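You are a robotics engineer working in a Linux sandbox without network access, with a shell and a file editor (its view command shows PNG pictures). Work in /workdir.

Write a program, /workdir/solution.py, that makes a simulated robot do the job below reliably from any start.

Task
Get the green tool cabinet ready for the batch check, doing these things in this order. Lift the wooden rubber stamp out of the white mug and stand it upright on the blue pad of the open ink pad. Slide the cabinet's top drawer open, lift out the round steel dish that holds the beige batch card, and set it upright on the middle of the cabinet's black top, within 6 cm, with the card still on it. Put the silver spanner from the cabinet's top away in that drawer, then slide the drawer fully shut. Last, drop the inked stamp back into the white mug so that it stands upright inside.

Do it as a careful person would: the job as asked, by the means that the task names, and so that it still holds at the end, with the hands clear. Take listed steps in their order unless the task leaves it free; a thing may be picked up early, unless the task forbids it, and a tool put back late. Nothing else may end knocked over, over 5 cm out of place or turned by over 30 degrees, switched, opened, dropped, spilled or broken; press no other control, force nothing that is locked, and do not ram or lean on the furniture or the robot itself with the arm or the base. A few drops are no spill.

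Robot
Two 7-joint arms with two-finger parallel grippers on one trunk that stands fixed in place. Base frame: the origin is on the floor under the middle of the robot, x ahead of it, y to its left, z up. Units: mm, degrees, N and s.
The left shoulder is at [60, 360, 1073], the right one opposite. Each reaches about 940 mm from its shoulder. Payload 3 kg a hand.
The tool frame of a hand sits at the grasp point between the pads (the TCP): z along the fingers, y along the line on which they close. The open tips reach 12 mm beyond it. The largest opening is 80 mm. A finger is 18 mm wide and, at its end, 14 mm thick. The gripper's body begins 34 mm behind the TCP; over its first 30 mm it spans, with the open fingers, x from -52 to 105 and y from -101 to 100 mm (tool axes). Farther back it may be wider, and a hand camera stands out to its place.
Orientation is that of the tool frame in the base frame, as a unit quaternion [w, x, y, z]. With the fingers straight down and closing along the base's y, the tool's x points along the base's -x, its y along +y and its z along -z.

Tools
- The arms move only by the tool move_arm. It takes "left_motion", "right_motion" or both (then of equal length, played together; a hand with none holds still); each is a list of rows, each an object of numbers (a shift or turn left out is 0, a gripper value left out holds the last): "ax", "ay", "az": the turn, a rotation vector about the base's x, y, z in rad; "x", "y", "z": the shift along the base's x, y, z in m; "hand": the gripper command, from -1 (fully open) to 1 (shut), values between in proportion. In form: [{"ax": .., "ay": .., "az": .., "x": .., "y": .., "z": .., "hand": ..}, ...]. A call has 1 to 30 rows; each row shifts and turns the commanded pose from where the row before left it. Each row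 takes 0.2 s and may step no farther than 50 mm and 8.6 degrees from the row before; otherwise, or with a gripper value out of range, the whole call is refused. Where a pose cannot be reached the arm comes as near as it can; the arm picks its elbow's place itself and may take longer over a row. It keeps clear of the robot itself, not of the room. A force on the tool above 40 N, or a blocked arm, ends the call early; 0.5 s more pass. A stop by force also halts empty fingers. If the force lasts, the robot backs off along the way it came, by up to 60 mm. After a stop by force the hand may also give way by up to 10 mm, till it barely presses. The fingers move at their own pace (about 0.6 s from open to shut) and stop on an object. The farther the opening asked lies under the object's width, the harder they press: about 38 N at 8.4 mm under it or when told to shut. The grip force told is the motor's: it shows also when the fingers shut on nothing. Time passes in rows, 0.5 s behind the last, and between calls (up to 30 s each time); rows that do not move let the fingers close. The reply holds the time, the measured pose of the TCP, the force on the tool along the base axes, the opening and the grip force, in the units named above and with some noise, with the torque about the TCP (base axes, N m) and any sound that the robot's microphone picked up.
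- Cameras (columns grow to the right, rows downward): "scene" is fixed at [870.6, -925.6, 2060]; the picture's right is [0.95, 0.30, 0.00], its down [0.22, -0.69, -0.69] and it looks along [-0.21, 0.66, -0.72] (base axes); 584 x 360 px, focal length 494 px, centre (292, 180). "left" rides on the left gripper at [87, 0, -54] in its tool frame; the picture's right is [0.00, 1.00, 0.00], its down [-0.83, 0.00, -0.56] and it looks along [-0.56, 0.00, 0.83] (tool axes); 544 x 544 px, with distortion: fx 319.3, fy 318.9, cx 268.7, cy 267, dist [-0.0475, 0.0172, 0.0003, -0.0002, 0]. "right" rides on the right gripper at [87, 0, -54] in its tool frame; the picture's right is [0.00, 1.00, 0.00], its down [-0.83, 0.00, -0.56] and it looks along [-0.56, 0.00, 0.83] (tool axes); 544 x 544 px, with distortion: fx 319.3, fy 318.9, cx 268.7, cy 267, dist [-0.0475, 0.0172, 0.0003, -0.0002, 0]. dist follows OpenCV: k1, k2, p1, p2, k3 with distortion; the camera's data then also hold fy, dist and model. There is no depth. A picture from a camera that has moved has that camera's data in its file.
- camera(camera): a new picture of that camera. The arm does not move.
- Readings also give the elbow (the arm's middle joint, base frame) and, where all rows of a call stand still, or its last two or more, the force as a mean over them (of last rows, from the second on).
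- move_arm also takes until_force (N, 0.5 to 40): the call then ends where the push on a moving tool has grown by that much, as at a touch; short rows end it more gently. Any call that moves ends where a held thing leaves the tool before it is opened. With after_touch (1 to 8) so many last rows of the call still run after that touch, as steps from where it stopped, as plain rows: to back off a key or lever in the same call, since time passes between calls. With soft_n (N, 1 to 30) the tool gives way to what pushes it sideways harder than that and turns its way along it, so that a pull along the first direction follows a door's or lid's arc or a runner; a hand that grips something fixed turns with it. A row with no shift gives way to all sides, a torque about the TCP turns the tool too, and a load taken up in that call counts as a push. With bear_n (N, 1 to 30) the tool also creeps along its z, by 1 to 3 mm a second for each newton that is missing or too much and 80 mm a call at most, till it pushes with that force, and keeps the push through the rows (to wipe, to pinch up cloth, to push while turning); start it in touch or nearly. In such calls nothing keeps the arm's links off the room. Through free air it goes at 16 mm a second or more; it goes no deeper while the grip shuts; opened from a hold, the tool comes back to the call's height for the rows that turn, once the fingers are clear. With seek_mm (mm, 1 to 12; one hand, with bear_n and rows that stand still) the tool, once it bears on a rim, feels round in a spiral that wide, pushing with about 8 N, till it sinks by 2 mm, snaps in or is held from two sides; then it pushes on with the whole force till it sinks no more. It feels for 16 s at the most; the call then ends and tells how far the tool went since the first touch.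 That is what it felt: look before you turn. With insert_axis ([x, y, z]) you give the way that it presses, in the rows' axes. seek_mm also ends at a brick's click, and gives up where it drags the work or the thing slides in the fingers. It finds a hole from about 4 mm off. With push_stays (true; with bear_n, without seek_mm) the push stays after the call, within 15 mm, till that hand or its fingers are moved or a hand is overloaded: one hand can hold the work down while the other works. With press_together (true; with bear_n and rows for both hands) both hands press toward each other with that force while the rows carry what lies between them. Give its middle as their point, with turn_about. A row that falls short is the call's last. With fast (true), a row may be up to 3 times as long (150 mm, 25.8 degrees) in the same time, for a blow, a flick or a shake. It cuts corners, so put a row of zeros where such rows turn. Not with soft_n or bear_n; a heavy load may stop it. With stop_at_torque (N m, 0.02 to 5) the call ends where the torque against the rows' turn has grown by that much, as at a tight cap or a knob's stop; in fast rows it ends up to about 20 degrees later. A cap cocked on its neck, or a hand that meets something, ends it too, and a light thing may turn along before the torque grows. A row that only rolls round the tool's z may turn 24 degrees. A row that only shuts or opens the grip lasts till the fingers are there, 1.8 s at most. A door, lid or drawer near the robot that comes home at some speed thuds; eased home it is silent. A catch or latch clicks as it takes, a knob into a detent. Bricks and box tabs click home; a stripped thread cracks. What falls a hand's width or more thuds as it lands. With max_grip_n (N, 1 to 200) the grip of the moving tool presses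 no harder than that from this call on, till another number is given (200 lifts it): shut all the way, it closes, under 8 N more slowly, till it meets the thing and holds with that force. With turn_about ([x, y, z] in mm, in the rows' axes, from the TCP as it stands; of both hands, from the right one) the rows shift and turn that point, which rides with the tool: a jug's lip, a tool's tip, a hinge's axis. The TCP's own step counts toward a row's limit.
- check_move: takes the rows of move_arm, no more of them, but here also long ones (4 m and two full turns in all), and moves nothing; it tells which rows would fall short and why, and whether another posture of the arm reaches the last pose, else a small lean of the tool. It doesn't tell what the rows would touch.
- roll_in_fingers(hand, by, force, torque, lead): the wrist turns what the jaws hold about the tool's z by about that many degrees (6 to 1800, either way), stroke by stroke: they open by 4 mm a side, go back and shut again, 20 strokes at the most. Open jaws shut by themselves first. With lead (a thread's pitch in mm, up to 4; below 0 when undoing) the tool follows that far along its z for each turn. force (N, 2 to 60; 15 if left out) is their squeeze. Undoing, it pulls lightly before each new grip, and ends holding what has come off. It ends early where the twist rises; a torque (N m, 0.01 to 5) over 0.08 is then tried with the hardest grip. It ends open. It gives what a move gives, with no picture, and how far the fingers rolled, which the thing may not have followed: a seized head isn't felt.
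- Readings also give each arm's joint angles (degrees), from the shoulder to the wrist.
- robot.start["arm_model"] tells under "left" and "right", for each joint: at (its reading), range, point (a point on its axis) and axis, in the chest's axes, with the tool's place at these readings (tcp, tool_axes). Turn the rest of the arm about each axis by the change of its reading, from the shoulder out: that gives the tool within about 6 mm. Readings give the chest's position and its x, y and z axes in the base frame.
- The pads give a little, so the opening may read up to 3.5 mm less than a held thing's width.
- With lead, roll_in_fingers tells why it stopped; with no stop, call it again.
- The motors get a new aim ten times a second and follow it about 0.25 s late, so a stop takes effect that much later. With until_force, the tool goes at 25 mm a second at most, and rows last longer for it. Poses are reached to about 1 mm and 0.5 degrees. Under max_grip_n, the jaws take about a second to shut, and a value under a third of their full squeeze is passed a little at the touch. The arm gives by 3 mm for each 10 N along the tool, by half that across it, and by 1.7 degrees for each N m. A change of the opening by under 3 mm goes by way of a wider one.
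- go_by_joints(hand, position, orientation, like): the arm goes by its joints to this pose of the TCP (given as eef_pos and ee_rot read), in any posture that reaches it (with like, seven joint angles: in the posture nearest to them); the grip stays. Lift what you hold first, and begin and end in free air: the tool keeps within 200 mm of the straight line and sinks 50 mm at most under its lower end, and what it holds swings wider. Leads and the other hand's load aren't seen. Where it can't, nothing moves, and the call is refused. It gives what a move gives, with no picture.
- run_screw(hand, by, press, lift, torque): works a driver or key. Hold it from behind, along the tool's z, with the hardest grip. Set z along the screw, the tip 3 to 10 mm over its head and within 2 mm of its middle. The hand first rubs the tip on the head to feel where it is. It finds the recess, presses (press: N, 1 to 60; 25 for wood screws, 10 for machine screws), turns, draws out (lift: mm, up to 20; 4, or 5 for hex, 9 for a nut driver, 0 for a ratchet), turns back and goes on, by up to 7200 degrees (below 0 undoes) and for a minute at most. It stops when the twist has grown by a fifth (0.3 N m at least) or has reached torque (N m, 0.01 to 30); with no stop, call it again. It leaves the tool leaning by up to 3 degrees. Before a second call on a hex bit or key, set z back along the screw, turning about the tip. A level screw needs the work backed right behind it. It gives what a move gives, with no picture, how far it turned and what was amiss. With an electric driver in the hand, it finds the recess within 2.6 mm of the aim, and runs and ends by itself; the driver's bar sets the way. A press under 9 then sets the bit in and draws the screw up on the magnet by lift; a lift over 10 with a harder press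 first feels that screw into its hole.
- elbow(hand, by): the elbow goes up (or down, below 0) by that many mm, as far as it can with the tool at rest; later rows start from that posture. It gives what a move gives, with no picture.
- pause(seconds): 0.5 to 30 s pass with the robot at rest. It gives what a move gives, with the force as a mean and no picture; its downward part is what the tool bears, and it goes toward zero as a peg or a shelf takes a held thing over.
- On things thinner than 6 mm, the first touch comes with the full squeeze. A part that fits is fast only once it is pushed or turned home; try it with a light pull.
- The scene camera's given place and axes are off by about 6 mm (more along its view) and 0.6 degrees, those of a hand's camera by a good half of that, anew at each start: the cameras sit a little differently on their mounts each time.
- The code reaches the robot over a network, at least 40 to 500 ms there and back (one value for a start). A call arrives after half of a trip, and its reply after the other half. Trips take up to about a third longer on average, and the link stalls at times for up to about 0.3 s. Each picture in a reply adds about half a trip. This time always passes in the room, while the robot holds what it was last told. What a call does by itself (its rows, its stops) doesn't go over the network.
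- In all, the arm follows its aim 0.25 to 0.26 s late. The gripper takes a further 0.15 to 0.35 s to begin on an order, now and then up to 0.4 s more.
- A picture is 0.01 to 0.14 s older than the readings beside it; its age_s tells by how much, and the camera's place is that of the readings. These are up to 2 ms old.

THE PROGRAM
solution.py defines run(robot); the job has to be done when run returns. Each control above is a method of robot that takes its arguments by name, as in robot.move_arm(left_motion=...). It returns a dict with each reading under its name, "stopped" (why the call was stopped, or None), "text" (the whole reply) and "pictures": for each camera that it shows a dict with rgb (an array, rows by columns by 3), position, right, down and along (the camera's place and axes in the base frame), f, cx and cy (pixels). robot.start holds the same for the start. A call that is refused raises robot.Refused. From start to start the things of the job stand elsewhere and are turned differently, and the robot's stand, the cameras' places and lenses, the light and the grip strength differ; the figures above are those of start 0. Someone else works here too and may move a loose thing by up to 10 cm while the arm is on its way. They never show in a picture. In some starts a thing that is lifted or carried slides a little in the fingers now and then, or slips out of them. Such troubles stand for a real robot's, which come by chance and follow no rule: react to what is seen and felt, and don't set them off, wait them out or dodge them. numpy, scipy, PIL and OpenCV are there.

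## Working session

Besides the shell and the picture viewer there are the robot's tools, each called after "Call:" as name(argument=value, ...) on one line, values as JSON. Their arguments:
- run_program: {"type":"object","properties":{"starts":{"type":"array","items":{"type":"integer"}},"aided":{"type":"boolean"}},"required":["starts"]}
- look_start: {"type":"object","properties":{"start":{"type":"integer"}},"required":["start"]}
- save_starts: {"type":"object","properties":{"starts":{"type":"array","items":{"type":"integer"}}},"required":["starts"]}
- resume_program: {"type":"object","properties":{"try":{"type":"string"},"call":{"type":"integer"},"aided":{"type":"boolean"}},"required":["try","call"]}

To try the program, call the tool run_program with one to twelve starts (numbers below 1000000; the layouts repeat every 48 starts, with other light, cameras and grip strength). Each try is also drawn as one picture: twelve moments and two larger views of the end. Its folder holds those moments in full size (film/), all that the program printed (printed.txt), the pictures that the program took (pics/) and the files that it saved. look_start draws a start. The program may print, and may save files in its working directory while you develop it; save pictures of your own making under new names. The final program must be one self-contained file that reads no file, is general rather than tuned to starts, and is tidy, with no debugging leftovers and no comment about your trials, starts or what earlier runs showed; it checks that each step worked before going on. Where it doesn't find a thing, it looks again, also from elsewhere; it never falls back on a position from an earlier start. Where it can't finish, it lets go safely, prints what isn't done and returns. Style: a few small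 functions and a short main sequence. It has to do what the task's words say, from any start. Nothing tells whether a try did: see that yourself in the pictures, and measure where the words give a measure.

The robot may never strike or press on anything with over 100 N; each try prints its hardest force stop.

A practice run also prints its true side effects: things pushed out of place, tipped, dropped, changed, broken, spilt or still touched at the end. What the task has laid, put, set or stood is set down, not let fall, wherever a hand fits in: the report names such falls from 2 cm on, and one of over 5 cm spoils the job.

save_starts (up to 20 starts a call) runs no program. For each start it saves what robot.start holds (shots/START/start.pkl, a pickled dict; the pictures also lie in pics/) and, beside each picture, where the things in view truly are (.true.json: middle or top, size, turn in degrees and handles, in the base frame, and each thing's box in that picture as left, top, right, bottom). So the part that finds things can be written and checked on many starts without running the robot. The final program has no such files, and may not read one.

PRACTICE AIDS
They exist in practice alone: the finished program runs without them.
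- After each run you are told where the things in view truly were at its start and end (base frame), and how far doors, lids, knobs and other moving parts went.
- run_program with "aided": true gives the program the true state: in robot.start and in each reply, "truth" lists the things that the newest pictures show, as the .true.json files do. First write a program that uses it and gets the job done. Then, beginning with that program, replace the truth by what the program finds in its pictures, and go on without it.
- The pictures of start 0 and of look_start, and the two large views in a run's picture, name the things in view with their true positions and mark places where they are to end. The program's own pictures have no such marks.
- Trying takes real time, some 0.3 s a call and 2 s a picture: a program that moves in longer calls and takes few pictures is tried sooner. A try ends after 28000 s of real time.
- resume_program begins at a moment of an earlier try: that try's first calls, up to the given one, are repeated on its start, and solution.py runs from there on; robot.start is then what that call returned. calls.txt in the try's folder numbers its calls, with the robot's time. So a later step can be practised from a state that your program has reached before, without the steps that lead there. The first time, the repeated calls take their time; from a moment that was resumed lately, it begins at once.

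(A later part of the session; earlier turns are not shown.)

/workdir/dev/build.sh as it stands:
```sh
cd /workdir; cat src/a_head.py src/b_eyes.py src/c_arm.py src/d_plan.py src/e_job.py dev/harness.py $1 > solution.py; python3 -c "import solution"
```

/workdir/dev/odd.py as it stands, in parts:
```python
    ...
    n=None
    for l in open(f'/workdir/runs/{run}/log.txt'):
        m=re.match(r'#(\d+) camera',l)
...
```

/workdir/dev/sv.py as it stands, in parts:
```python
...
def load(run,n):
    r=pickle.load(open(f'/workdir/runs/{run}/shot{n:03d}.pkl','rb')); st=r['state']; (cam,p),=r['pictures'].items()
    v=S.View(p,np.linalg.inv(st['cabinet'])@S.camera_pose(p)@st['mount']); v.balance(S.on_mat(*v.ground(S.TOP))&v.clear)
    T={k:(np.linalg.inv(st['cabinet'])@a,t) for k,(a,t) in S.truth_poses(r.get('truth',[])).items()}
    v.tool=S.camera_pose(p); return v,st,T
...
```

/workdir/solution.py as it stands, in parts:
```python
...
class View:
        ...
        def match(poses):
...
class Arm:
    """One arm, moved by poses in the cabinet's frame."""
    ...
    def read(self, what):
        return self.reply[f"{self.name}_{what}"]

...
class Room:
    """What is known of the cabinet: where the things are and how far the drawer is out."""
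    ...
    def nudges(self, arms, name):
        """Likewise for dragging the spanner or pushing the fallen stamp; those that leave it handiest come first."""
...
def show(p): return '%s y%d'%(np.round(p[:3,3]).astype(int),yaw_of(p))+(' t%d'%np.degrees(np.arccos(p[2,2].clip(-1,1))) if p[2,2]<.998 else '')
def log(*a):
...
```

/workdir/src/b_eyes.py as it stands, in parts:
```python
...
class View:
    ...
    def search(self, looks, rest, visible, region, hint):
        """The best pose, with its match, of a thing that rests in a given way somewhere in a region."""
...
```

```bash
cd /workdir && grep -v "see \|go_b\|camera" runs/055_start553/log.txt | cut -c1-200
```

```text
plan true [-212  -65  960] y-88
shove 59.24615478515625 right [-209.5  -69.4  981.1] [ 0.7  0.  -0.7] [35.  0.  0.]
#5 315.8 R move 1  [-209.8  -69.1 1220.1] F [0 0 0] w 0.0 q [ 26 -16  -6 129 -34  27  44]
#6 318.4 R move 9  [-209.2  -69.  1012.4] F [0 0 0] w 0.0 q [ 14   3  -1 133 -90   9  99]
#7 321.2 R move 10 4 [-209.7  -69.9  980.8] F [0 0 3] w 0.0 q [  14    6    0  131 -101   10  111]
#8 325.3 R move 16  [-177.   -69.5  980.6] F [-1  1  5] w 0.0 q [ 13  11  -1 126 -97   9 106]
#9 327.4 R move 6  [-184.6  -70.1 1112.4] F [0 0 1] w 0.0 q [ 14  -5   1 132 -49  14  60]
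#10 328.8 R move 3  [-184.7  -72.8 1219.8] F [0 0 0] w 0.0 q [ 19 -12  -1 126 -30  26  40]
      off [-2.2 -3.4 -0.2] lean 45
plan true [-181  -65  960] y-91
shove 60.0 right [-178.2  -69.2  981.1] [ 0.7  0.  -0.7] [ 0. 45.  0.]
#14 336.9 R move 1  [-178.3  -68.9 1219.9] F [0 1 0] w 0.0 q [ 59 -13 -38 123 -44  31  50]
#15 339.5 R move 9  [-178.8  -69.2 1011.5] F [0 0 0] w 0.0 q [ 51   9 -40 128 -82   4  94]
#16 342.4 R move 10 4 [-177.8  -69.5  980.4] F [-1  0  2] w 0.0 q [ 54  15 -44 125 -95   0 110]
#17 346.9 R move 18  [-176.9  -26.5  980.3] F [ 0 -1  5] w 0.0 q [ 55  16 -41 124 -85   4 104]
#18 348.9 R move 6  [-177.8  -33.7 1107.8] F [0 0 0] w 0.0 q [ 53  -2 -34 128 -54  18  66]
      off [ 0.4 -1.5 -3.3] lean 45
#19 350.3 R move 3  [-177.8  -32.9 1220.8] F [-1  0  0] w 0.0 q [ 54  -9 -31 120 -41  32  51]
plan true [-180  -23  960] y-91
shove 60.0 right [-178.3  -26.9  981.1] [ 0.7  0.  -0.7] [-35.   0.   0.]
#23 358.4 R move 1  [-178.2  -26.7 1220.5] F [0 0 0] w 0.0 q [ 60  -9 -36 120 -43  32  52]
#24 361.2 R move 9  [-176.8  -26.  1012.3] F [ 1 -1  0] w 0.0 q [ 54  11 -38 126 -74   7  90]
#25 364.0 R move 10 4 [-180.9  -28.2  980.6] F [1 0 2] w 0.0 q [ 58  16 -43 125 -85   3 104]
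#26 368.1 R move 16  [-214.6  -28.5  980.8] F [1 0 6] w 0.0 q [ 61  10 -44 130 -93   7 111]
#27 370.1 R move 6  [-208.4  -27.9 1108.2] F [-1  0  0] w 0.0 q [ 60  -7 -39 131 -62  21  73]
      off [-3.1 -0.9 -2.9] lean 45
#28 371.6 R move 3  [-208.9  -27.4 1217.8] F [1 0 0] w 0.0 q [ 66 -16 -38 124 -51  36  59]
      off [-3.6 -0.4 -2.2] lean 45
plan true [-210  -23  960] y-88
shove 26.890914916992188 right [-209.2  -26.5  981.1] [ 0.4  0.6 -0.7] [  0. -30.   0.]
#32 380.4 R move 1  [-209.2  -26.4 1220.1] F [0 1 0] w 0.0 q [ 37 -11 -18 121  40  41 -66]
#33 383.0 R move 9  [-207.3  -25.2 1011.8] F [0 0 0] w 0.0 q [  39    5  -18  130   76   29 -103]
#34 386.3 R move 10 4 [-211.3  -27.5  980.8] F [0 1 3] w 0.0 q [  38    8  -18  130   83   29 -110] stopped in row 10 (right hand): touch
#35 389.9 R move 14  [-209.1  -55.1  980.6] F [0 2 6] w 0.0 q [  36    7  -19  131   80   31 -111]
#36 392.0 R move 6  [-207.3  -47.7 1107.3] F [0 0 0] w 0.0 q [ 35  -5 -18 129  55  34 -85]
      off [ 1.9  0.8 -3.8] lean 45
#37 393.4 R move 3  [-208.1  -47.7 1218.8] F [1 0 0] w 0.0 q [ 32 -12 -16 121  41  43 -69]
plan true [-210  -49  960] y-88
shove 12.5771484375 right [-207.   -53.2  981.1] [ 0.4 -0.6 -0.7] [30. 30.  0.]
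#41 403.5 R move 1  [-206.9  -53.2 1219.9] F [ 0 -1  1] w 0.0 q [ 45   3 -12 100 -44  83 -79]
#42 406.2 R move 9  [-207.2  -51.1 1011.6] F [1 0 1] w 0.0 q [ 42  13 -11 116 -49  63 -61]
#43 409.0 R move 10 4 [-206.9  -55.3  980.7] F [1 0 0] w 0.0 q [ 42  16 -12 117 -50  60 -59]
#44 413.2 R move 17  [-176.7  -24.9  980.8] F [-1 -1  5] w 0.0 q [ 42  22 -10 108 -48  63 -61]
#45 415.3 R move 6  [-183.7  -30.1 1109.7] F [0 1 0] w 0.0 q [ 42  12  -9 103 -45  74 -71]
#46 416.7 R move 3  [-182.2  -29.2 1215.5] F [1 0 0] w 0.0 q [ 42  10  -8  92 -44  84 -79]
      off [ 0.5 -0.4 -4.5] lean 45
plan true [-180  -20  960] y-87
cpu 7.922613344000001
```

```bash
cd /workdir; sh dev/build.sh && cat > dev/nudge_offline.py <<'E'
import sys,pickle,glob,time,numpy as np
sys.path.insert(0,'.')
import solution as S
from types import SimpleNamespace as NS
np.set_printoptions(precision=1,suppress=True,linewidth=200)
def setup(run,shot):
    start=pickle.load(open(f'runs/{run}/shot000.pkl','rb')); st=pickle.load(open(f'runs/{run}/shot{shot:03d}.pkl','rb'))['state']
    room=S.Room(); room.things=dict(st['things']); room.drawer=st['drawer']
    arms=[S.Arm(NS(start=start),n,st['cabinet']) for n in ('left','right')]
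    return room,arms
import re
for run in ['053_start553','047_start546','026_start85','025_start60','051_start47','048_start25','033_start43','033_start5','027_start19']:
    L=open(f'runs/{run}/log.txt').read().split('\n')
    for i,l in enumerate(L):
        if l.startswith('shove') and re.match(r'plan (stamp|spanner)',L[i-1]):
            name=L[i-1].split()[1]
            nxt=[k for k in L[i:] if re.match(r'#\d+ camera',k)][0]
            room,arms=setup(run,int(nxt.split()[0][1:]))
            t=time.time(); N=room.nudges(arms,name)
            print(run,name,S.show(room.things[name]),'old',re.sub(' +',' ',l[l.rindex('['):]),len(N),'%.1fs'%(time.time()-t),[(np.round(b).astype(int).tolist()[:2],round(c.min())) for s,c,b in N[:4]])
            break
E
python dev/nudge_offline.py
```

```text
053_start553 spanner [-202  -68  960] y-83 old [-61.6 -7.2 0. ] 10 0.2s [([35, 0], 0), ([30, 17], 0), ([18, 30], 0), ([18, -30], 0)]
047_start546 spanner [-200  -29  960] y89 old [62. -0.3 0. ] 14 0.3s [([35, 0], 0), ([30, 17], 0), ([18, 30], 0), ([18, -30], 0)]
026_start85 spanner [-103  -99  960] y-177 old [-3.1 61.9 0. ] 6 0.1s [([-18, -30], 0), ([52, -30], 0), ([35, 0], 0), ([30, -18], 0)]
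025_start60 spanner [-199  -41  960] y-82 old [61.5 7.8 0. ] 10 0.2s [([35, 0], 0), ([30, 17], 0), ([18, 30], 0), ([18, -30], 0)]
051_start47 stamp [-29 -75 976] y16 t89 old [-59.4 -17.7 0. ] 4 0.4s [([-59, -18], 15), ([-59, -18], 20), ([60, -14], 32), ([45, -43], 38)]
048_start25 stamp [-209 -197  976] y58 t89 old [ 29.3 -54.6 0. ] 2 0.3s [([29, -55], 52), ([-2, -62], 62)]
033_start43 stamp [ 68 181 976] y65 t89 old [-50.8 -35.6 0. ] 26 1.7s [([26, 56], 10), ([26, 56], 15), ([26, 56], 14), ([-26, -56], 10)]
033_start5 stamp [  45 -313  995] y-160 t108 old [-61. 11. 0.] 4 0.7s [([58, 21], 28), ([-21, 58], 32), ([-47, 40], 47), ([-61, 11], 43)]
027_start19 stamp [ 107 -107  976] y82 t89 old [-57.2 -23.9 0. ] 26 1.6s [([8, 61], 10), ([8, 61], 15), ([8, 61], 19), ([-8, -61], 15)]
```

Call:
run_program(starts=[25,37,12,18,15,85], aided=true)

```text
start 25: the program ran to its end; ended at 384 s after 182 calls; force stops 0; side effects: dish was dropped, not set down; picture: runs/056_start25/film.png
truly, at the start (base frame, mm): rubber stamp middle [720.0, -300.0, 1003.0], turned 0.0 degrees; ink pad top [890.0, 102.0, 974.0], turned 73.0 degrees; top tool cabinet drawer middle [719.0, -100.0, 872.0], slid to 0.0 (shut 0.0, open 375.0); tool cabinet top top [818.0, -100.0, 960.0], turned -90.0 degrees; spanner middle [616.0, -170.0, 964.0], turned -83.0 degrees; enamel mug middle [735.0, -300.0, 1000.0], turned 0.0 degrees
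truly, at the end (base frame, mm): rubber stamp middle [719.0, -300.0, 1003.0], turned 0.0 degrees; ink pad top [890.0, 102.0, 974.0], turned 73.0 degrees; top tool cabinet drawer middle [719.0, -100.0, 872.0], slid to -0.0 (shut 0.0, open 375.0); steel parts dish middle [814.0, -96.0, 977.0], turned -2.0 degrees; tool cabinet top top [818.0, -100.0, 960.0], turned -90.0 degrees; enamel mug middle [735.0, -300.0, 1000.0], turned 0.0 degrees
truly, parts that move: top tool cabinet drawer slides from 0 (shut) to 375 (open) mm: 0 at the start, 0 to 366.3 on the way, -0 at the end; second tool cabinet drawer slides from 0 (shut) to 375 (open) mm: 0 at the start, 0 to 0 on the way, 0 at the end; third tool cabinet drawer slides from 0 (shut) to 375 (open) mm: 0 at the start, 0 to 0 on the way, 0 at the end; fourth tool cabinet drawer slides from 0 (shut) to 375 (open) mm: 0 at the start, 0 to 0 on the way, 0 at the end

start 37: the program ran to its end; ended at 371 s after 175 calls; force stops 0; side effects: none; picture: runs/056_start37/film.png
truly, at the start (base frame, mm): rubber stamp middle [719.0, -350.0, 1003.0], turned 0.0 degrees; ink pad top [838.0, 129.0, 974.0], turned 175.0 degrees; top tool cabinet drawer middle [719.0, -150.0, 872.0], slid to 0.0 (shut 0.0, open 375.0); tool cabinet top top [818.0, -150.0, 960.0], turned -90.0 degrees; spanner middle [714.0, -249.0, 964.0], turned -177.0 degrees; enamel mug middle [734.0, -350.0, 1000.0], turned 0.0 degrees
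truly, at the end (base frame, mm): rubber stamp middle [771.0, -348.0, 1003.0], turned 0.0 degrees; ink pad top [839.0, 129.0, 974.0], turned 175.0 degrees; top tool cabinet drawer middle [719.0, -150.0, 872.0], slid to -0.0 (shut 0.0, open 375.0); steel parts dish middle [817.0, -147.0, 977.0], turned -178.0 degrees; tool cabinet top top [818.0, -150.0, 960.0], turned -90.0 degrees; enamel mug middle [787.0, -346.0, 1000.0], turned -3.0 degrees
truly, parts that move: top tool cabinet drawer slides from 0 (shut) to 375 (open) mm: 0 at the start, 0 to 365 on the way, -0 at the end; second tool cabinet drawer slides from 0 (shut) to 375 (open) mm: 0 at the start, 0 to 0 on the way, 0 at the end; third tool cabinet drawer slides from 0 (shut) to 375 (open) mm: 0 at the start, 0 to 0 on the way, 0 at the end; fourth tool cabinet drawer slides from 0 (shut) to 375 (open) mm: 0 at the start, 0 to 0 on the way, 0 at the end

start 12: the program ran to its end; ended at 477 s after 200 calls; force stops 0; side effects: none; picture: runs/056_start12/film.png
truly, at the start (base frame, mm): rubber stamp middle [800.0, -164.0, 1003.0], turned 0.0 degrees; ink pad top [854.0, 156.0, 974.0], turned 93.0 degrees; top tool cabinet drawer middle [769.0, 0.0, 872.0], slid to 0.0 (shut 0.0, open 375.0); tool cabinet top top [868.0, 0.0, 960.0], turned -90.0 degrees; spanner middle [673.0, -42.0, 964.0], turned -82.0 degrees; enamel mug middle [815.0, -164.0, 1000.0], turned 0.0 degrees
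truly, at the end (base frame, mm): rubber stamp middle [798.0, -165.0, 1003.0], turned 0.0 degrees; ink pad top [854.0, 156.0, 974.0], turned 93.0 degrees; top tool cabinet drawer middle [769.0, 0.0, 872.0], slid to -0.0 (shut 0.0, open 375.0); steel parts dish middle [869.0, 1.0, 977.0], turned -142.0 degrees; tool cabinet top top [868.0, 0.0, 960.0], turned -90.0 degrees; enamel mug middle [815.0, -164.0, 1000.0], turned 0.0 degrees; rubber mallet middle [420.0, -778.0, 929.0], turned 85.0 degrees
truly, parts that move: top tool cabinet drawer slides from 0 (shut) to 375 (open) mm: 0 at the start, 0 to 363.1 on the way, -0 at the end; second tool cabinet drawer slides from 0 (shut) to 375 (open) mm: 0 at the start, 0 to 0 on the way, 0 at the end; third tool cabinet drawer slides from 0 (shut) to 375 (open) mm: 0 at the start, 0 to 0 on the way, 0 at the end; fourth tool cabinet drawer slides from 0 (shut) to 375 (open) mm: 0 at the start, 0 to 0 on the way, 0 at the end

start 18: the program ran to its end; ended at 338 s after 167 calls; force stops 0; side effects: none; picture: runs/056_start18/film.png
truly, at the start (base frame, mm): rubber stamp middle [747.0, -200.0, 1003.0], turned 0.0 degrees; ink pad top [817.0, 153.0, 974.0], turned -79.0 degrees; top tool cabinet drawer middle [769.0, 0.0, 872.0], slid to 0.0 (shut 0.0, open 375.0); tool cabinet top top [868.0, 0.0, 960.0], turned -90.0 degrees; spanner middle [667.0, -30.0, 964.0], turned 90.0 degrees; enamel mug middle [762.0, -200.0, 1000.0], turned 0.0 degrees
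truly, at the end (base frame, mm): rubber stamp middle [747.0, -200.0, 1003.0], turned -3.0 degrees; ink pad top [818.0, 154.0, 974.0], turned -79.0 degrees; top tool cabinet drawer middle [769.0, 0.0, 872.0], slid to -0.0 (shut 0.0, open 375.0); steel parts dish middle [865.0, -4.0, 977.0], turned -81.0 degrees; tool cabinet top top [868.0, 0.0, 960.0], turned -90.0 degrees; enamel mug middle [762.0, -200.0, 1000.0], turned 0.0 degrees; rubber mallet middle [420.0, -778.0, 929.0], turned 85.0 degrees
truly, parts that move: top tool cabinet drawer slides from 0 (shut) to 375 (open) mm: 0 at the start, 0 to 366.4 on the way, -0 at the end; second tool cabinet drawer slides from 0 (shut) to 375 (open) mm: 0 at the start, 0 to 0 on the way, 0 at the end; third tool cabinet drawer slides from 0 (shut) to 375 (open) mm: 0 at the start, 0 to 0 on the way, 0 at the end; fourth tool cabinet drawer slides from 0 (shut) to 375 (open) mm: 0 at the start, 0 to 0 on the way, 0 at the end

start 15: the program ran to its end; ended at 362 s after 163 calls; force stops 0; side effects: none; picture: runs/056_start15/film.png
truly, at the start (base frame, mm): rubber stamp middle [776.0, -150.0, 1003.0], turned 0.0 degrees; ink pad top [938.0, 318.0, 974.0], turned 114.0 degrees; top tool cabinet drawer middle [719.0, 50.0, 872.0], slid to 0.0 (shut 0.0, open 375.0); tool cabinet top top [818.0, 50.0, 960.0], turned -90.0 degrees; spanner middle [647.0, 0.0, 964.0], turned -110.0 degrees; enamel mug middle [791.0, -150.0, 1000.0], turned 0.0 degrees; ink pad middle [905.0, 303.0, 968.0], turned 114.0 degrees
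truly, at the end (base frame, mm): rubber stamp middle [775.0, -151.0, 1003.0], turned 0.0 degrees; ink pad top [938.0, 318.0, 974.0], turned 114.0 degrees; top tool cabinet drawer middle [719.0, 50.0, 872.0], slid to -0.0 (shut 0.0, open 375.0); steel parts dish middle [817.0, 53.0, 977.0], turned 20.0 degrees; tool cabinet top top [818.0, 50.0, 960.0], turned -90.0 degrees; enamel mug middle [791.0, -150.0, 1000.0], turned 0.0 degrees; rubber mallet middle [370.0, -728.0, 929.0], turned 85.0 degrees
truly, parts that move: top tool cabinet drawer slides from 0 (shut) to 375 (open) mm: 0 at the start, 0 to 365.8 on the way, -0 at the end; second tool cabinet drawer slides from 0 (shut) to 375 (open) mm: 0 at the start, 0 to 0 on the way, 0 at the end; third tool cabinet drawer slides from 0 (shut) to 375 (open) mm: 0 at the start, 0 to 0 on the way, 0 at the end; fourth tool cabinet drawer slides from 0 (shut) to 375 (open) mm: 0 at the start, 0 to 0 on the way, 0 at the end

start 85: the program ran to its end; ended at 380 s after 176 calls; force stops 1, the hardest at 40 N; side effects: none; picture: runs/056_start85/film.png
truly, at the start (base frame, mm): rubber stamp middle [719.0, -350.0, 1003.0], turned 0.0 degrees; ink pad top [838.0, 129.0, 974.0], turned 175.0 degrees; top tool cabinet drawer middle [719.0, -150.0, 872.0], slid to 0.0 (shut 0.0, open 375.0); tool cabinet top top [818.0, -150.0, 960.0], turned -90.0 degrees; spanner middle [714.0, -249.0, 964.0], turned -177.0 degrees; enamel mug middle [734.0, -350.0, 1000.0], turned 0.0 degrees
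truly, at the end (base frame, mm): rubber stamp middle [718.0, -355.0, 1003.0], turned -1.0 degrees; ink pad top [839.0, 129.0, 974.0], turned 175.0 degrees; top tool cabinet drawer middle [719.0, -150.0, 872.0], slid to -0.0 (shut 0.0, open 375.0); steel parts dish middle [819.0, -149.0, 977.0], turned -176.0 degrees; tool cabinet top top [818.0, -150.0, 960.0], turned -90.0 degrees; enamel mug middle [734.0, -356.0, 1000.0], turned 0.0 degrees
truly, parts that move: top tool cabinet drawer slides from 0 (shut) to 375 (open) mm: 0 at the start, 0 to 361.8 on the way, -0 at the end; second tool cabinet drawer slides from 0 (shut) to 375 (open) mm: 0 at the start, 0 to 0 on the way, 0 at the end; third tool cabinet drawer slides from 0 (shut) to 375 (open) mm: 0 at the start, 0 to 0 on the way, 0 at the end; fourth tool cabinet drawer slides from 0 (shut) to 375 (open) mm: 0 at the start, 0 to 0 on the way, 0 at the end
```

```bash
cd /workdir && for d in runs/056_*; do echo == $d; grep -E "^plan spanner|^plan relay spanner|see spanner|^shove|leant|left the tool" $d/log.txt | sed -n '/plan spanner/,$p' | head -9 | cut -c1-150; done
```

```text
== runs/056_start12
plan spanner 5.1 left True False
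shove 60.0 right [-194.4  -42.   978. ] [ 0. -0. -1.] [35.  0.  0.]
   see spanner! 0.76 [-162  -43  960] y-82 err [ 3.3 -1.3 -0. ]
plan spanner 23.1 left True False
   see spanner! 0.94 [-167  -41  960] y-82 err [-1.7  0.1 -0. ]
#118 281.8 L move 8  [-166.2  -43.3 1059.3] F [-1 -1  1] w 0.0 q [ 32  45   1  54  -1  82 -50] stopped in row 8 (left hand): the held thing left the t
   see spanner! 0.81 [-161  -44  960] y-82 err [ 3.7 -1.5 -0. ]
plan spanner 22.8 left True False
   see spanner! 0.93 [-166  -43  960] y-82 err [-1.2 -0.6 -0. ]
== runs/056_start15
plan spanner 30.8 left True False
   see spanner! 0.94 [-169  -50  960] y-110 err [ 0.9 -0.1 -0. ]
   see spanner! 0.93 [-402    1  852] y0 err [ 0.2 -0.2 -0. ]
shove 38.91841438272945 left [-657.1 -120.   921.3] [ 0.4  0.  -0.9] [390.1   0.    0. ]
== runs/056_start18
plan spanner -33.3 left True False
shove 60.0 right [-197.4  -23.9  978. ] [-0.  0. -1.] [35.  0.  0.]
   see spanner! 0.74 [-163  -25  960] y87 err [ 3.8  2.7 -0. ]
plan spanner 23.6 left True False
   see spanner! 0.83 [-168  -27  960] y86 err [-0.8 -0.  -0. ]
   see spanner! 0.81 [-403    2  852] y0 err [-1.3  1.8  0.2]
shove 56.0 left [-656.6  -80.   921.3] [ 0.4  0.  -0.9] [389.6   0.    0. ]
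== runs/056_start25
plan spanner -32.1 left True False
shove 60.0 right [-201.6  -70.5  978. ] [ 0. -0. -1.] [35.  0.  0.]
   see spanner! 0.74 [-170  -70  960] y-82 err [-2.9  0.2 -0. ]
plan spanner 26.0 left True False
   see spanner! 0.82 [-166  -72  960] y-82 err [ 1.2 -1.7 -0. ]
   see spanner! 0.89 [-403    1  852] y0 err [ 1.2  0.4 -0.5]
shove 33.499611128844265 left [-656.3   40.   921.3] [ 0.4  0.  -0.9] [389.3   0.    0. ]
== runs/056_start37
plan spanner -inf None True None
shove 39.79035187309642 right [-103.1  -98.5  981.1] [ 0.6 -0.3 -0.7] [-17.5 -30.3   0. ]
   see spanner! 0.87 [-120 -127  960] y-179 err [ 0.3 -0.2  0. ]
plan spanner -2.1 right True False
shove 39.79035187309643 right [-120.1 -126.7  981.1] [ 0.6 -0.3 -0.7] [ 0. 35.  0.]
   see spanner! 0.87 [-120  -96  960] y-176 err [ 0.4  0.5 -0. ]
plan spanner 26.0 right True False
   see spanner! 0.73 [-121  -96  960] y-176 err [-0.3  0.2 -0. ]
   see spanner! 0.97 [-404    0  852] y0 err [ 0.  -0.8  0. ]
== runs/056_start85
plan spanner -inf None True None
shove -0.7046496813927146 right [-102.5 -103.2  981.1] [ 0.  -0.7 -0.7] [ 52. -30.   0.]
   see spanner! 0.90 [-103  -98  960] y-177 err [ 2.6  0.  -0. ]
plan spanner -inf None True None
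shove -0.9145951216850712 right [-102.6 -103.   981.1] [ 0.  -0.7 -0.7] [ 52. -30.   0.]
   see spanner! 0.77 [ -20 -146  960] y-178 err [ 3.5  0.5 -0. ]
plan spanner 11.6 right True False
   see spanner! 0.72 [ -26 -145  960] y-178 err [-2.1  0.7 -0. ]
   see spanner! 0.74 [-402   -1  852] y120 err [-0.7  2.3 -0. ]
```

```bash
cd /workdir; sed -n '/plan dish/,/plan spanner/p' runs/056_start25/log.txt | grep -v "see pad\|see mug\|see stamp\|see spanner" | cut -c1-220; echo; sed -n '/plan spanner/,/plan spanner 11/p' runs/056_start85/log.txt | grep -v "see pad\|see dish\|see stamp" | cut -c1-260
```

```text
plan dish 30.8 right True False
#67 144.7 R move 1  [-641.7    0.1 1370. ] F [ 0  0 -1] w 23.9 q [ 68 -40   0 110  -3 109  67]
#68 148.4 R go_b 0  [-373.7 -136.3 1219.8] F [-1  0  1] w 23.9 q [ 12 -20   0 116  10  96 -53]
#69 149.6 R move 3  [-373.7 -137.9 1112.4] F [0 2 0] w 23.9 q [ 12 -20   0 132  10  81 -55]
#70 camera right
   see dish! 0.79 [-443 -105  852] y65 err [-0.8 -1.  -0. ]
#71 152.9 R move 11  [-397.8 -126.8  902.8] F [0 0 0] w 23.9 q [ 15  -5   2 151  15  47 -60]
#72 155.3 R move 9 4 [-395.4 -126.   880.1] F [1 0 0] w 23.9 q [ 15  -1   2 151  16  43 -61]
#73 156.7 R move 1  [-395.8 -125.1  880.7] F [-4  0  3] w 2.9 q [ 15  -1   2 150  16  44 -61]
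#74 159.8 R move 13  [-395.7 -125.6 1059.4] F [-1  1  1] w 0.0 q [ 14 -20   2 140  11  73 -54] stopped in row 13 (right hand): the held thing left the tool; the commanded pose is now the measured one
      off [  1.    0.3 -38.2] lean 16
#75 161.0 R move 1  [-395.3 -125.8 1059. ] F [0 0 0] w 21.8 q [ 14 -20   2 140  11  73 -54]
#76 162.0 R move 2  [-395.6 -127.2 1099.2] F [ 1 -1  0] w 21.8 q [ 14 -22   1 136  11  79 -54]
#77 163.3 R move 3  [-394.9 -126.6 1219.3] F [ 0  0 -1] w 21.8 q [ 14 -23   1 119  10  96 -51]
REFUSED go_by_joints it found no way there; nothing moved
#79 166.1 R move 9  [-675.  -103.1 1369.6] F [ 1  0 -1] w 21.8 q [ -2 -65  16 116  18 124  16]
#80 camera right
   see dish! 0.71 [-358 -165  852] y117 err [-3.8  0.9 -0. ]
plan dish 30.8 right True False
#81 169.9 R move 1  [-675.  -103.4 1370. ] F [0 1 1] w 24.3 q [ -2 -65  16 115  18 124  16]
#82 172.2 R go_b 0  [-334.5  -89.7 1220. ] F [0 0 1] w 24.3 q [ 25 -12   2 109 -11  95  44]
#83 173.4 R move 3  [-335.2  -89.1 1112.6] F [0 1 0] w 24.3 q [ 25 -11   2 123 -11  79  47]
#84 camera right
   see dish! 0.83 [-355 -165  852] y117 err [-0.9  0.5 -0. ]
#85 176.7 R move 11  [-339.6 -114.2  902.5] F [ 0 -1  0] w 24.3 q [ 22   3   1 141 -17  48  52]
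#86 179.2 R move 9 4 [-340.2 -118.   881.3] F [ 0 -1  2] w 24.1 q [ 22   6   0 141 -18  44  53]
#87 180.4 R move 1  [-341.  -118.2  881.8] F [0 0 6] w 4.2 q [ 22   6   0 141 -18  45  54]
#88 183.6 R move 13  [-339.8 -118.8 1100.2] F [ 0  0 -2] w 3.5 q [ 22 -14   2 128 -12  76  45]
      off [ 0.1 -2.3  2.6] lean 16
#89 camera right
#90 188.2 R move 18  [ -35.7   32.5 1099.2] F [ 1  0 -3] w 3.5 q [ 23  45   6  50 -20  81 -16]
      off [ 0.4 -3.6  1.6] lean 16
#91 camera right
#92 189.7 R move 2  [ -36.1   33.4 1099.3] F [ 0  0 -3] w 3.5 q [ 23  44   6  51 -20  80 -16]
#93 195.1 R move 26 3 [-36.5  36.3 994.7] F [ 1  0 -3] w 3.5 q [ 22  45   6  65 -21  66 -12] stopped in row 22 (right hand): touch
early 7.131457598861523
#94 196.3 R move 1  [-36.5  36.3 994.7] F [0 0 0] w 21.6 q [ 22  45   6  65 -21  66 -12]
#95 198.0 R move 5  [ -36.1   35.3 1098.8] F [0 0 0] w 21.6 q [ 23  45   6  50 -19  81 -16]
#96 198.9 R move 1  [ -54.6   55.2 1112.8] F [0 1 0] w 21.6 q [ 25  43   6  51 -20  82 -14]
#97 camera right
   see dish! 0.81 [ -2   4 960] y178 err [-0.1 -0.2 -0. ]
plan spanner -32.1 left True False

plan spanner -inf None True None
shove -0.7046496813927146 right [-102.5 -103.2  981.1] [ 0.  -0.7 -0.7] [ 52. -30.   0.]
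#84 173.9 R move 3  [ -87.1   50.4 1218.6] F [ 1  1 -1] w 21.8 q [ 32  39 -12  41  -8  98 -10]
#85 176.5 R go_b 0  [-103.1 -102.8 1219.7] F [-1  0  0] w 21.8 q [ 39  30 -26  64 -32  98 -80]
#86 177.8 R move 1  [-102.2 -103.5 1219.9] F [0 0 0] w 0.1 q [ 39  31 -26  64 -31  98 -80]
#87 180.2 R move 9  [-104.3 -104.4 1010.6] F [0 0 1] w 0.1 q [ 38  33 -22  88 -32  77 -63]
#88 182.9 R move 10 4 [-100.8 -102.2  981.4] F [-1  0  0] w 0.1 q [ 38  36 -24  88 -31  74 -62]
#89 185.5 R move 21  [ -71.9 -118.4  975.1] F [-3  0  2] w 5.4 q [ 35  41 -23  81 -30  74 -66] stopped in row 10 (right hand): the force on the tool passed its limit at 40 N (the readings are from after the stop); the commanded pose is now the measured one
      off [-21.4  14.8  -6. ] lean 45
#90 187.4 R move 6  [ -78.  -114.  1104.8] F [0 1 0] w 0.1 q [ 36  34 -24  74 -31  86 -73]
#91 188.7 R move 3  [ -76.3 -115.9 1216.6] F [1 0 0] w 0.1 q [ 34  36 -24  55 -30  99 -83]
      off [ 2.5 -1.5 -3.4] lean 45
#92 191.8 R go_b 0  [-332.9  -98.5 1369.8] F [1 0 1] w 0.1 q [ 17 -20  -1  98  -3  94  16]
#93 camera right
   see mug 0.64 [ -98 -200  960] y0 err [ 3.7 -1.1 -0. ]
   see spanner! 0.90 [-103  -98  960] y-177 err [ 2.6  0.  -0. ]
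plan spanner -inf None True None
shove -0.9145951216850712 right [-102.6 -103.   981.1] [ 0.  -0.7 -0.7] [ 52. -30.   0.]
#94 196.4 R go_b 0  [-102.7 -102.8 1220.4] F [0 0 1] w 0.1 q [ 38  30 -24  63 -32  98 -80]
#95 197.3 R move 1  [-102.7 -103.  1220.3] F [-1  1 -1] w 0.1 q [ 38  30 -24  63 -32  98 -80]
#96 199.8 R move 9  [-102.2 -105.  1010. ] F [0 0 0] w 0.1 q [ 39  34 -24  87 -31  76 -64]
#97 202.5 R move 10 4 [-102.9 -100.5  981.9] F [0 0 0] w 0.1 q [ 39  36 -23  88 -31  74 -62]
#98 207.4 R move 21  [ -51.3 -130.2  974.9] F [-1  3  4] w 0.2 q [ 33  44 -23  76 -29  74 -67]
      off [-0.6  2.8 -6.2] lean 45
#99 209.3 R move 6  [ -56.7 -127.  1104.3] F [0 0 0] w 0.1 q [ 33  38 -23  68 -30  86 -75]
      off [ 0.9  2.  -6.8] lean 45
#100 210.5 R move 3  [ -58.8 -127.7 1212.9] F [0 0 0] w 0.1 q [ 31  40 -24  49 -30  99 -84]
      off [-1.2  1.3 -7.1] lean 45
#101 213.8 R go_b 0  [-333.   -98.  1369.9] F [ 0 -1  0] w 0.1 q [ 18 -20  -2  98  -3  95  16]
#102 camera right
   see mug 0.64 [ -97 -204  960] y0 err [ 3.9 -0.2 -0. ]
   see spanner! 0.77 [ -20 -146  960] y-178 err [ 3.5  0.5 -0. ]
plan spanner 11.6 right True False
```

```bash
cd /workdir && python3 - <<'E'
import glob,re,collections
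rows=[]
for f in sorted(glob.glob('runs/*/log.txt')):
    if int(f[5:8])<19: continue
    L=open(f).read().split('\n')
    for i,l in enumerate(L):
        if re.match(r'plan (relay )?dish',l) and not L[i+1].startswith(('plan','shove')):
            seg=[]
            for k in L[i+1:]:
                if k.startswith('plan'): break
                seg.append(k)
            mv=[(k,float(re.search(r' w (\S+) q',k)[1])) for k in seg if re.search(r' w (\S+) q',k)]
            g=[j for j,(k,w) in enumerate(mv) if w<12 and j and mv[j-1][1]>15]
            if not g: continue
            j=g[0]; k,w=mv[j]
            lost=[x for x,_ in mv if 'left the tool' in x]
            pos=re.search(r'\[(.*?)\]',k)[1].split(); F=re.search(r'F \[(.*?)\]',k)[1].split()
            rows.append((f[5:-8],w,mv[j+1][1],pos[2],F,re.sub(' +',' ',lost[0][:60]) if lost else ''))
print(len(rows))
print(collections.Counter(round(r[1]*2)/2 for r in rows).most_common())
for r in rows:
    if r[5] or r[1]<3.2: print(*r)
E
```

```text
112
[(3.0, 24), (3.5, 19), (4.0, 19), (4.5, 18), (2.5, 15), (5.0, 15), (5.5, 2)]
019_start1 2.7 2.7 881.4 ['1', '0', '4'] 
019_start10 3.1 2.5 885.6 ['-4', '4', '9'] 
019_start21 2.6 2.5 880.5 ['-1', '-2', '3'] 
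019_start26 2.8 2.7 880.6 ['-2', '2', '4'] 
019_start27 3.0 3.4 880.1 ['-2', '0', '3'] 
019_start9 2.8 2.6 883.4 ['0', '-1', '4'] 
020_start32 2.5 2.8 882.5 ['-2', '-3', '10'] 
020_start33 2.6 2.6 882.3 ['1', '0', '3'] 
020_start34 2.8 2.7 881.1 ['-1', '-2', '4'] 
021_start25 3.1 2.7 881.6 ['-2', '1', '3'] 
022_start11 2.7 2.9 880.9 ['0', '0', '4'] 
022_start95 3.1 3.0 882.2 ['-1', '1', '1'] 
023_start49 2.8 2.6 880.5 ['1', '0', '3'] 
023_start52 2.8 2.8 882.5 ['-1', '2', '4'] 
023_start54 3.1 2.7 882.5 ['1', '-3', '5'] 
023_start55 4.2 3.3 882.5 ['0', '0', '1'] #77 152.9 L move 13 [-286.8 9.1 1103.3] F [0 0 1] w 0.0 
023_start57 2.5 2.5 880. ['2', '0', '2'] 
025_start64 2.6 2.5 880.6 ['0', '4', '6'] 
025_start65 3.0 2.8 882.4 ['1', '3', '3'] 
025_start66 3.0 2.8 882.5 ['2', '2', '4'] 
025_start69 2.9 2.9 879.5 ['0', '-2', '4'] 
025_start70 2.7 2.7 882.6 ['1', '1', '4'] 
025_start72 2.7 2.6 879.7 ['-3', '1', '4'] 
026_start81 2.8 2.5 882.8 ['0', '-3', '7'] 
026_start82 2.7 2.7 881.8 ['0', '0', '3'] 
026_start84 2.6 2.8 881.6 ['0', '-3', '3'] 
026_start85 3.0 2.9 880.8 ['-1', '-2', '3'] 
026_start86 3.0 2.4 880.4 ['1', '3', '5'] 
047_start549 2.8 2.7 881.3 ['-1', '0', '4'] 
049_start25 3.1 2.9 880.4 ['-1', '2', '2'] 
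050_start21 2.7 2.6 880.9 ['0', '1', '4'] 
051_start1 2.6 2.4 882.2 ['2', '0', '4'] 
051_start20 2.7 2.7 881.6 ['0', '0', '3'] 
051_start25 2.9 2.5 880. ['-1', '2', '3'] 
051_start42 2.7 2.4 884.7 ['-1', '1', '6'] 
056_start15 2.8 2.8 882. ['1', '-4', '2'] 
056_start25 2.9 0.0 880.7 ['-4', '0', '3'] #74 159.8 R move 13 [-395.7 -125.6 1059.4] F [-1 1 1] w 0
```

```bash
cd /workdir && python3 - <<'E'
import glob,re,collections
n=collections.Counter(); lost=collections.Counter()
for f in sorted(glob.glob('runs/*/log.txt')):
    if int(f[5:8]) in (27,33,48,49,50,51,37,40,41,42): continue
    cur=None
    for l in open(f):
        m=re.match(r'plan (relay )?(dish|stamp|spanner)',l)
        if m:
            cur=m[2]
            if not m[1]: n[cur]+=1
        if 'left the tool' in l:
            lost[cur]+=1
            if cur!='stamp': print(f[5:-8],cur,re.sub(' +',' ',l[:75]))
print(n,lost)
E
sed -n '/plan dish/,/plan spanner/p' runs/023_start55/log.txt | grep -v "see pad\|see mug\|see stamp\|see spanner" | cut -c1-200 | head -24
```

```text
019_start21 spanner #97 227.2 L move 26 3 [-403.5 -0.2 938.3] F [0 0 0] w 0.2 q [ 47 15 -1
020_start17 spanner #95 198.2 L move 18 [-308.8 -3.2 1083.2] F [ 0 -1 0] w 0.0 q [ 39 5 
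020_start31 spanner #125 266.7 L move 24 [-331.7 14.6 1080.9] F [0 0 0] w 0.1 q [ 45 5 -2
022_start77 spanner #227 439.3 L move 8 [ -89. 179.6 1049. ] F [-1 0 1] w 0.0 q [-33 -17 
022_start77 spanner #273 517.7 L move 26 3 [ -89.8 180.3 1035.5] F [0 0 0] w 0.0 q [-32 -17 -
022_start77 spanner #356 651.6 L move 26 3 [ -89.4 179.4 1009.9] F [0 0 0] w 0.1 q [-32 -14 -
022_start77 spanner #373 680.2 L move 26 3 [ -89.9 180.3 1059.5] F [1 0 0] w 0.0 q [-33 -18 -
022_start78 spanner #91 196.8 L move 26 3 [-325.6 0.7 873.1] F [0 0 0] w 0.0 q [ -7 -4 9
022_start78 spanner #121 258.6 L move 13 [-327.5 -1.1 1004.3] F [0 0 1] w 0.0 q [ -1 -22 2
023_start125 spanner #98 242.9 L move 8 [-151.9 -31.1 1055.9] F [ 0 -1 0] w 0.1 q [-34 -14 2
023_start125 spanner #111 271.2 L move 8 [-152.2 -29.4 1086.6] F [0 0 0] w 0.3 q [-34 -16 23 
023_start55 dish #77 152.9 L move 13 [-286.8 9.1 1103.3] F [0 0 1] w 0.0 q [ 62 5 -
023_start77 spanner #87 188.8 L move 8 [-154.6 -37.3 1084.4] F [0 1 0] w 0.0 q [-34 -16 23 1
023_start77 spanner #122 247.5 L move 8 [ -40.5 180.2 1085.9] F [0 0 1] w 0.1 q [-30 -4 -6 
031_start41 None #52 104.7 L move 22 [-118.3 246.2 1086.9] F [0 1 0] w 0.1 q [-139 84 1
047_start549 spanner #171 376.1 L move 26 3 [-403.1 0.2 876.1] F [0 0 0] w 0.0 q [ 46 21 
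047_start549 spanner #186 414.0 L move 13 [-402.9 -1.3 957.3] F [1 1 0] w 0.1 q [ 33 13 13
056_start12 spanner #118 281.8 L move 8 [-166.2 -43.3 1059.3] F [-1 -1 1] w 0.0 q [ 32 45 
056_start25 dish #74 159.8 R move 13 [-395.7 -125.6 1059.4] F [-1 1 1] w 0.0 q [ 14 -20 
Counter({'stamp': 334, 'spanner': 174, 'dish': 110}) Counter({'spanner': 16, 'stamp': 16, 'dish': 2, None: 1})
plan dish 21.6 left True
#68 134.6 L move 1  [-642.4   -0.1 1370.4] F [ 0  0 -1] w 24.2 q [ 56 -26   1 100  -2 104  56]
#69 139.0 L go_b 0  [-412.8   46.  1219.7] F [0 0 0] w 24.2 q [ 67 -26 -28 129 -40  50 -98]
#70 140.2 L move 3  [-410.9   49.  1113.5] F [ 0 -1  0] w 24.2 q [ 63 -20 -30 140 -46  35 -90]
      off [ 2.2  3.2 -2. ] lean 34
#71 camera left
   see dish! 0.67 [-329   -9  852] y-10 err [-0.2 -2.4 -0. ]
#72 144.0 L move 12  [-346.2   39.8  907.9] F [0 0 1] w 24.2 q [ 67  21 -44 135 -51  -3 -76]
#73 146.4 L move 9 4 [-346.5   37.7  882.4] F [ 0  0 -1] w 24.2 q [ 69  27 -47 134 -51  -7 -73]
#74 147.6 L move 1  [-346.6   38.9  882.5] F [0 0 1] w 4.2 q [ 69  27 -47 134 -51  -7 -73]
#75 150.8 L move 13  [-345.4   40.  1100.4] F [ 0  0 -3] w 3.3 q [  62   -8  -33  132  -36   27 -100]
#76 camera left
#77 152.9 L move 13  [-286.8    9.1 1103.3] F [0 0 1] w 0.0 q [  62    5  -34  119  -23   27 -108] heard: thud stopped in row 4 (left hand): the held thing left the tool; the commanded pose is now the
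      off [-260.9  -35.8    2.8] lean 34
#78 154.1 L move 1  [-287.3    9.6 1101.4] F [0 0 0] w 21.7 q [  62    5  -33  119  -23   27 -108]
#79 154.9 L move 1  [-287.3    9.6 1101.4] F [-1  0  0] w 21.7 q [  62    5  -33  119  -23   27 -108]
#80 156.2 L move 3  [-287.2   11.1 1219.6] F [0 0 0] w 21.7 q [  61   -1  -31  108  -21   44 -113]
#81 160.6 L go_b 0  [-516.8    8.8 1370.5] F [-1  0  0] w 21.7 q [ 45 -16  -1  93  -6  97  43]
#82 camera left
   see dish! 0.67 [-276    8  852] y6 err [ 4.2 -2.5 -0. ]
plan dish 21.6 left True
#83 164.0 L move 1  [-516.8    8.7 1370.4] F [-1 -1 -1] w 24.2 q [ 45 -16  -1  93  -6  97  43]
#84 167.7 L go_b 0  [-408.6   35.7 1220.2] F [0 0 0] w 24.2 q [ 62 -20 -21 124 -39  59 -82]
#85 168.9 L move 3  [-409.7   36.1 1116.8] F [0 0 1] w 24.2 q [ 62 -16 -24 134 -45  46 -73]
```

```bash
cd /workdir; cat > solution.py <<'E'
def run(robot):
    for i in range(11):
        r=robot.move_arm(right_motion=[{"z":0.02}])
        print(r['clock'],r['right_eef_pos'][2],r['right_opening'],r['right_finger_force'],r['right_wrist_force'],r['right_wrist_torque'],r['stopped'])
        if i in (1,4,7,10): robot.camera(camera='right')
    r=robot.pause(seconds=10); print(r['right_opening']); robot.camera(camera='right')
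E
```

```text
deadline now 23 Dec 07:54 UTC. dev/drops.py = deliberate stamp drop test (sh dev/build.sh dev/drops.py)
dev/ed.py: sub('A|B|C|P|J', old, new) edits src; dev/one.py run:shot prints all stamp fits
```

Call:
resume_program(try="056_start25", call=73, aided=true)

```text
start 25: the program ran to its end; ended at 178 s after 17 calls; force stops 0; side effects: dish was dropped, not set down; steel parts dish was let fall 8 cm into its place; picture: runs/057_start25/film.png
truly, at the start (base frame, mm): rubber stamp middle [720.0, -300.0, 1003.0], turned 0.0 degrees; ink pad top [890.0, 102.0, 974.0], turned 73.0 degrees; top tool cabinet drawer middle [719.0, -100.0, 872.0], slid to 0.0 (shut 0.0, open 375.0); tool cabinet top top [818.0, -100.0, 960.0], turned -90.0 degrees; spanner middle [616.0, -170.0, 964.0], turned -83.0 degrees; enamel mug middle [735.0, -300.0, 1000.0], turned 0.0 degrees
truly, at the end (base frame, mm): rubber stamp middle [890.0, 100.0, 1013.0], turned 72.0 degrees; ink pad top [890.0, 102.0, 974.0], turned 73.0 degrees; top tool cabinet drawer middle [353.0, -100.0, 872.0], slid to 366.0 (shut 0.0, open 375.0); steel parts dish middle [452.0, -273.0, 870.0], turned -100.0 degrees; tool cabinet top top [818.0, -100.0, 960.0], turned -90.0 degrees; spanner middle [616.0, -170.0, 964.0], turned -83.0 degrees; top tool cabinet drawer inside top [443.0, -100.0, 852.0], turned -90.0 degrees; enamel mug middle [735.0, -300.0, 1000.0], turned 0.0 degrees; batch card middle [452.0, -273.0, 866.0], turned -100.0 degrees; second tool cabinet drawer middle [719.0, -100.0, 779.0], slid to 0.0 (shut 0.0, open 375.0)
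truly, parts that move: top tool cabinet drawer slides from 0 (shut) to 375 (open) mm: 0 at the start, 0 to 366.3 on the way, 366 at the end; second tool cabinet drawer slides from 0 (shut) to 375 (open) mm: 0 at the start, 0 to 0 on the way, 0 at the end; third tool cabinet drawer slides from 0 (shut) to 375 (open) mm: 0 at the start, 0 to 0 on the way, 0 at the end; fourth tool cabinet drawer slides from 0 (shut) to 375 (open) mm: 0 at the start, 0 to 0 on the way, 0 at the end
157.5 899.4 2.4 23.5 [-0.3, -1.3, -2.8] [-0.02, -0.09, 0.0] None
158.3 920.6 2.4 23.4 [-0.4, 0.0, -4.2] [-0.01, -0.15, -0.01] None
159.4 940.6 2.4 23.4 [0.4, 0.8, -2.4] [-0.12, -0.12, 0.01] None
160.2 960.0 2.4 22.4 [0.8, 1.0, -3.5] [-0.05, -0.12, -0.01] None
161.2 981.1 0.0 17.9 [0.1, -0.1, 0.9] [0.01, 0.02, 0.02] None
162.2 980.5 0.0 18.6 [-0.7, -0.6, -0.3] [-0.01, -0.03, 0.03] stopped in row 1 (right hand): the held thing left the tool; the commanded pose is now the measured one
163.0 1000.9 0.0 18.3 [-0.3, 0.5, 0.0] [-0.02, -0.01, 0.01] None
163.9 1020.0 0.0 18.5 [0.1, -0.1, -0.6] [-0.01, -0.01, -0.02] None
164.9 1040.6 0.0 18.2 [0.0, 0.1, -0.2] [-0.03, 0.03, -0.01] None
165.7 1059.2 0.0 18.3 [0.1, 0.7, -1.0] [-0.01, 0.02, -0.01] None
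166.6 1081.5 0.0 17.7 [0.2, 0.8, 0.7] [0.03, 0.02, 0.04] None
0.0
```

```bash
cd /workdir && cat > solution.py <<'E'
def run(robot):
    r=robot.camera(camera='right')
    r=robot.move_arm(right_motion=[{"z":0.015}]*2)
    for i in range(10):
        r=robot.camera(camera='right')
        print(r['clock'],r['right_eef_pos'],r['right_opening'],r['right_finger_force'],r['right_wrist_force'],r['right_wrist_torque'],[(t['centre'],t['tilt']) for t in r['truth'] if 'dish' in t['name']])
        robot.pause(seconds=0.5)
E
```

```text
(no output)
```

Call:
resume_program(try="056_start25", call=73, aided=true)

```text
start 25: the program crashed; ended at 158 s after 3 calls; force stops 0; side effects: dish is still touched; picture: runs/058_start25/film.png
truly, at the start (base frame, mm): rubber stamp middle [720.0, -300.0, 1003.0], turned 0.0 degrees; ink pad top [890.0, 102.0, 974.0], turned 73.0 degrees; top tool cabinet drawer middle [719.0, -100.0, 872.0], slid to 0.0 (shut 0.0, open 375.0); tool cabinet top top [818.0, -100.0, 960.0], turned -90.0 degrees; spanner middle [616.0, -170.0, 964.0], turned -83.0 degrees; enamel mug middle [735.0, -300.0, 1000.0], turned 0.0 degrees
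truly, at the end (base frame, mm): rubber stamp middle [890.0, 100.0, 1013.0], turned 72.0 degrees; ink pad top [890.0, 102.0, 974.0], turned 73.0 degrees; top tool cabinet drawer middle [353.0, -100.0, 872.0], slid to 366.0 (shut 0.0, open 375.0); steel parts dish middle [375.0, -204.0, 885.0], turned -115.0 degrees; tool cabinet top top [818.0, -100.0, 960.0], turned -90.0 degrees; spanner middle [616.0, -170.0, 964.0], turned -83.0 degrees; enamel mug middle [735.0, -300.0, 1000.0], turned 0.0 degrees; batch card middle [375.0, -204.0, 881.0], turned -115.0 degrees; second tool cabinet drawer middle [719.0, -100.0, 779.0], slid to 0.0 (shut 0.0, open 375.0); third tool cabinet drawer middle [719.0, -100.0, 685.0], slid to 0.0 (shut 0.0, open 375.0)
truly, parts that move: top tool cabinet drawer slides from 0 (shut) to 375 (open) mm: 0 at the start, 0 to 366.1 on the way, 366 at the end; second tool cabinet drawer slides from 0 (shut) to 375 (open) mm: 0 at the start, 0 to 0 on the way, 0 at the end; third tool cabinet drawer slides from 0 (shut) to 375 (open) mm: 0 at the start, 0 to 0 on the way, 0 at the end; fourth tool cabinet drawer slides from 0 (shut) to 375 (open) mm: 0 at the start, 0 to 0 on the way, 0 at the end
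Traceback (most recent call last):
  File "solution.py", line 6, in run
    print(r['clock'],r['right_eef_pos'],r['right_opening'],r['right_finger_force'],r['right_wrist_force'],r['right_wrist_torque'],[(t['centre'],t['tilt']) for t in r['truth'] if 'dish' in t['name']])
          ~^^^^^^^^^
KeyError: 'clock'
```

```bash
cd /workdir && cat > solution.py <<'E'
def run(robot):
    r=robot.camera(camera='right')
    m=robot.move_arm(right_motion=[{"z":0.02}]*2)
    for i in range(8):
        r=robot.camera(camera='right')
        print(m['clock'],m['right_opening'],m['right_finger_force'],m['right_wrist_force'],m['right_wrist_torque'],[(t['centre'],t['tilt']) for t in r['truth'] if 'dish' in t['name']])
        m=robot.pause(seconds=0.5)
E
```

```text
(no output)
```

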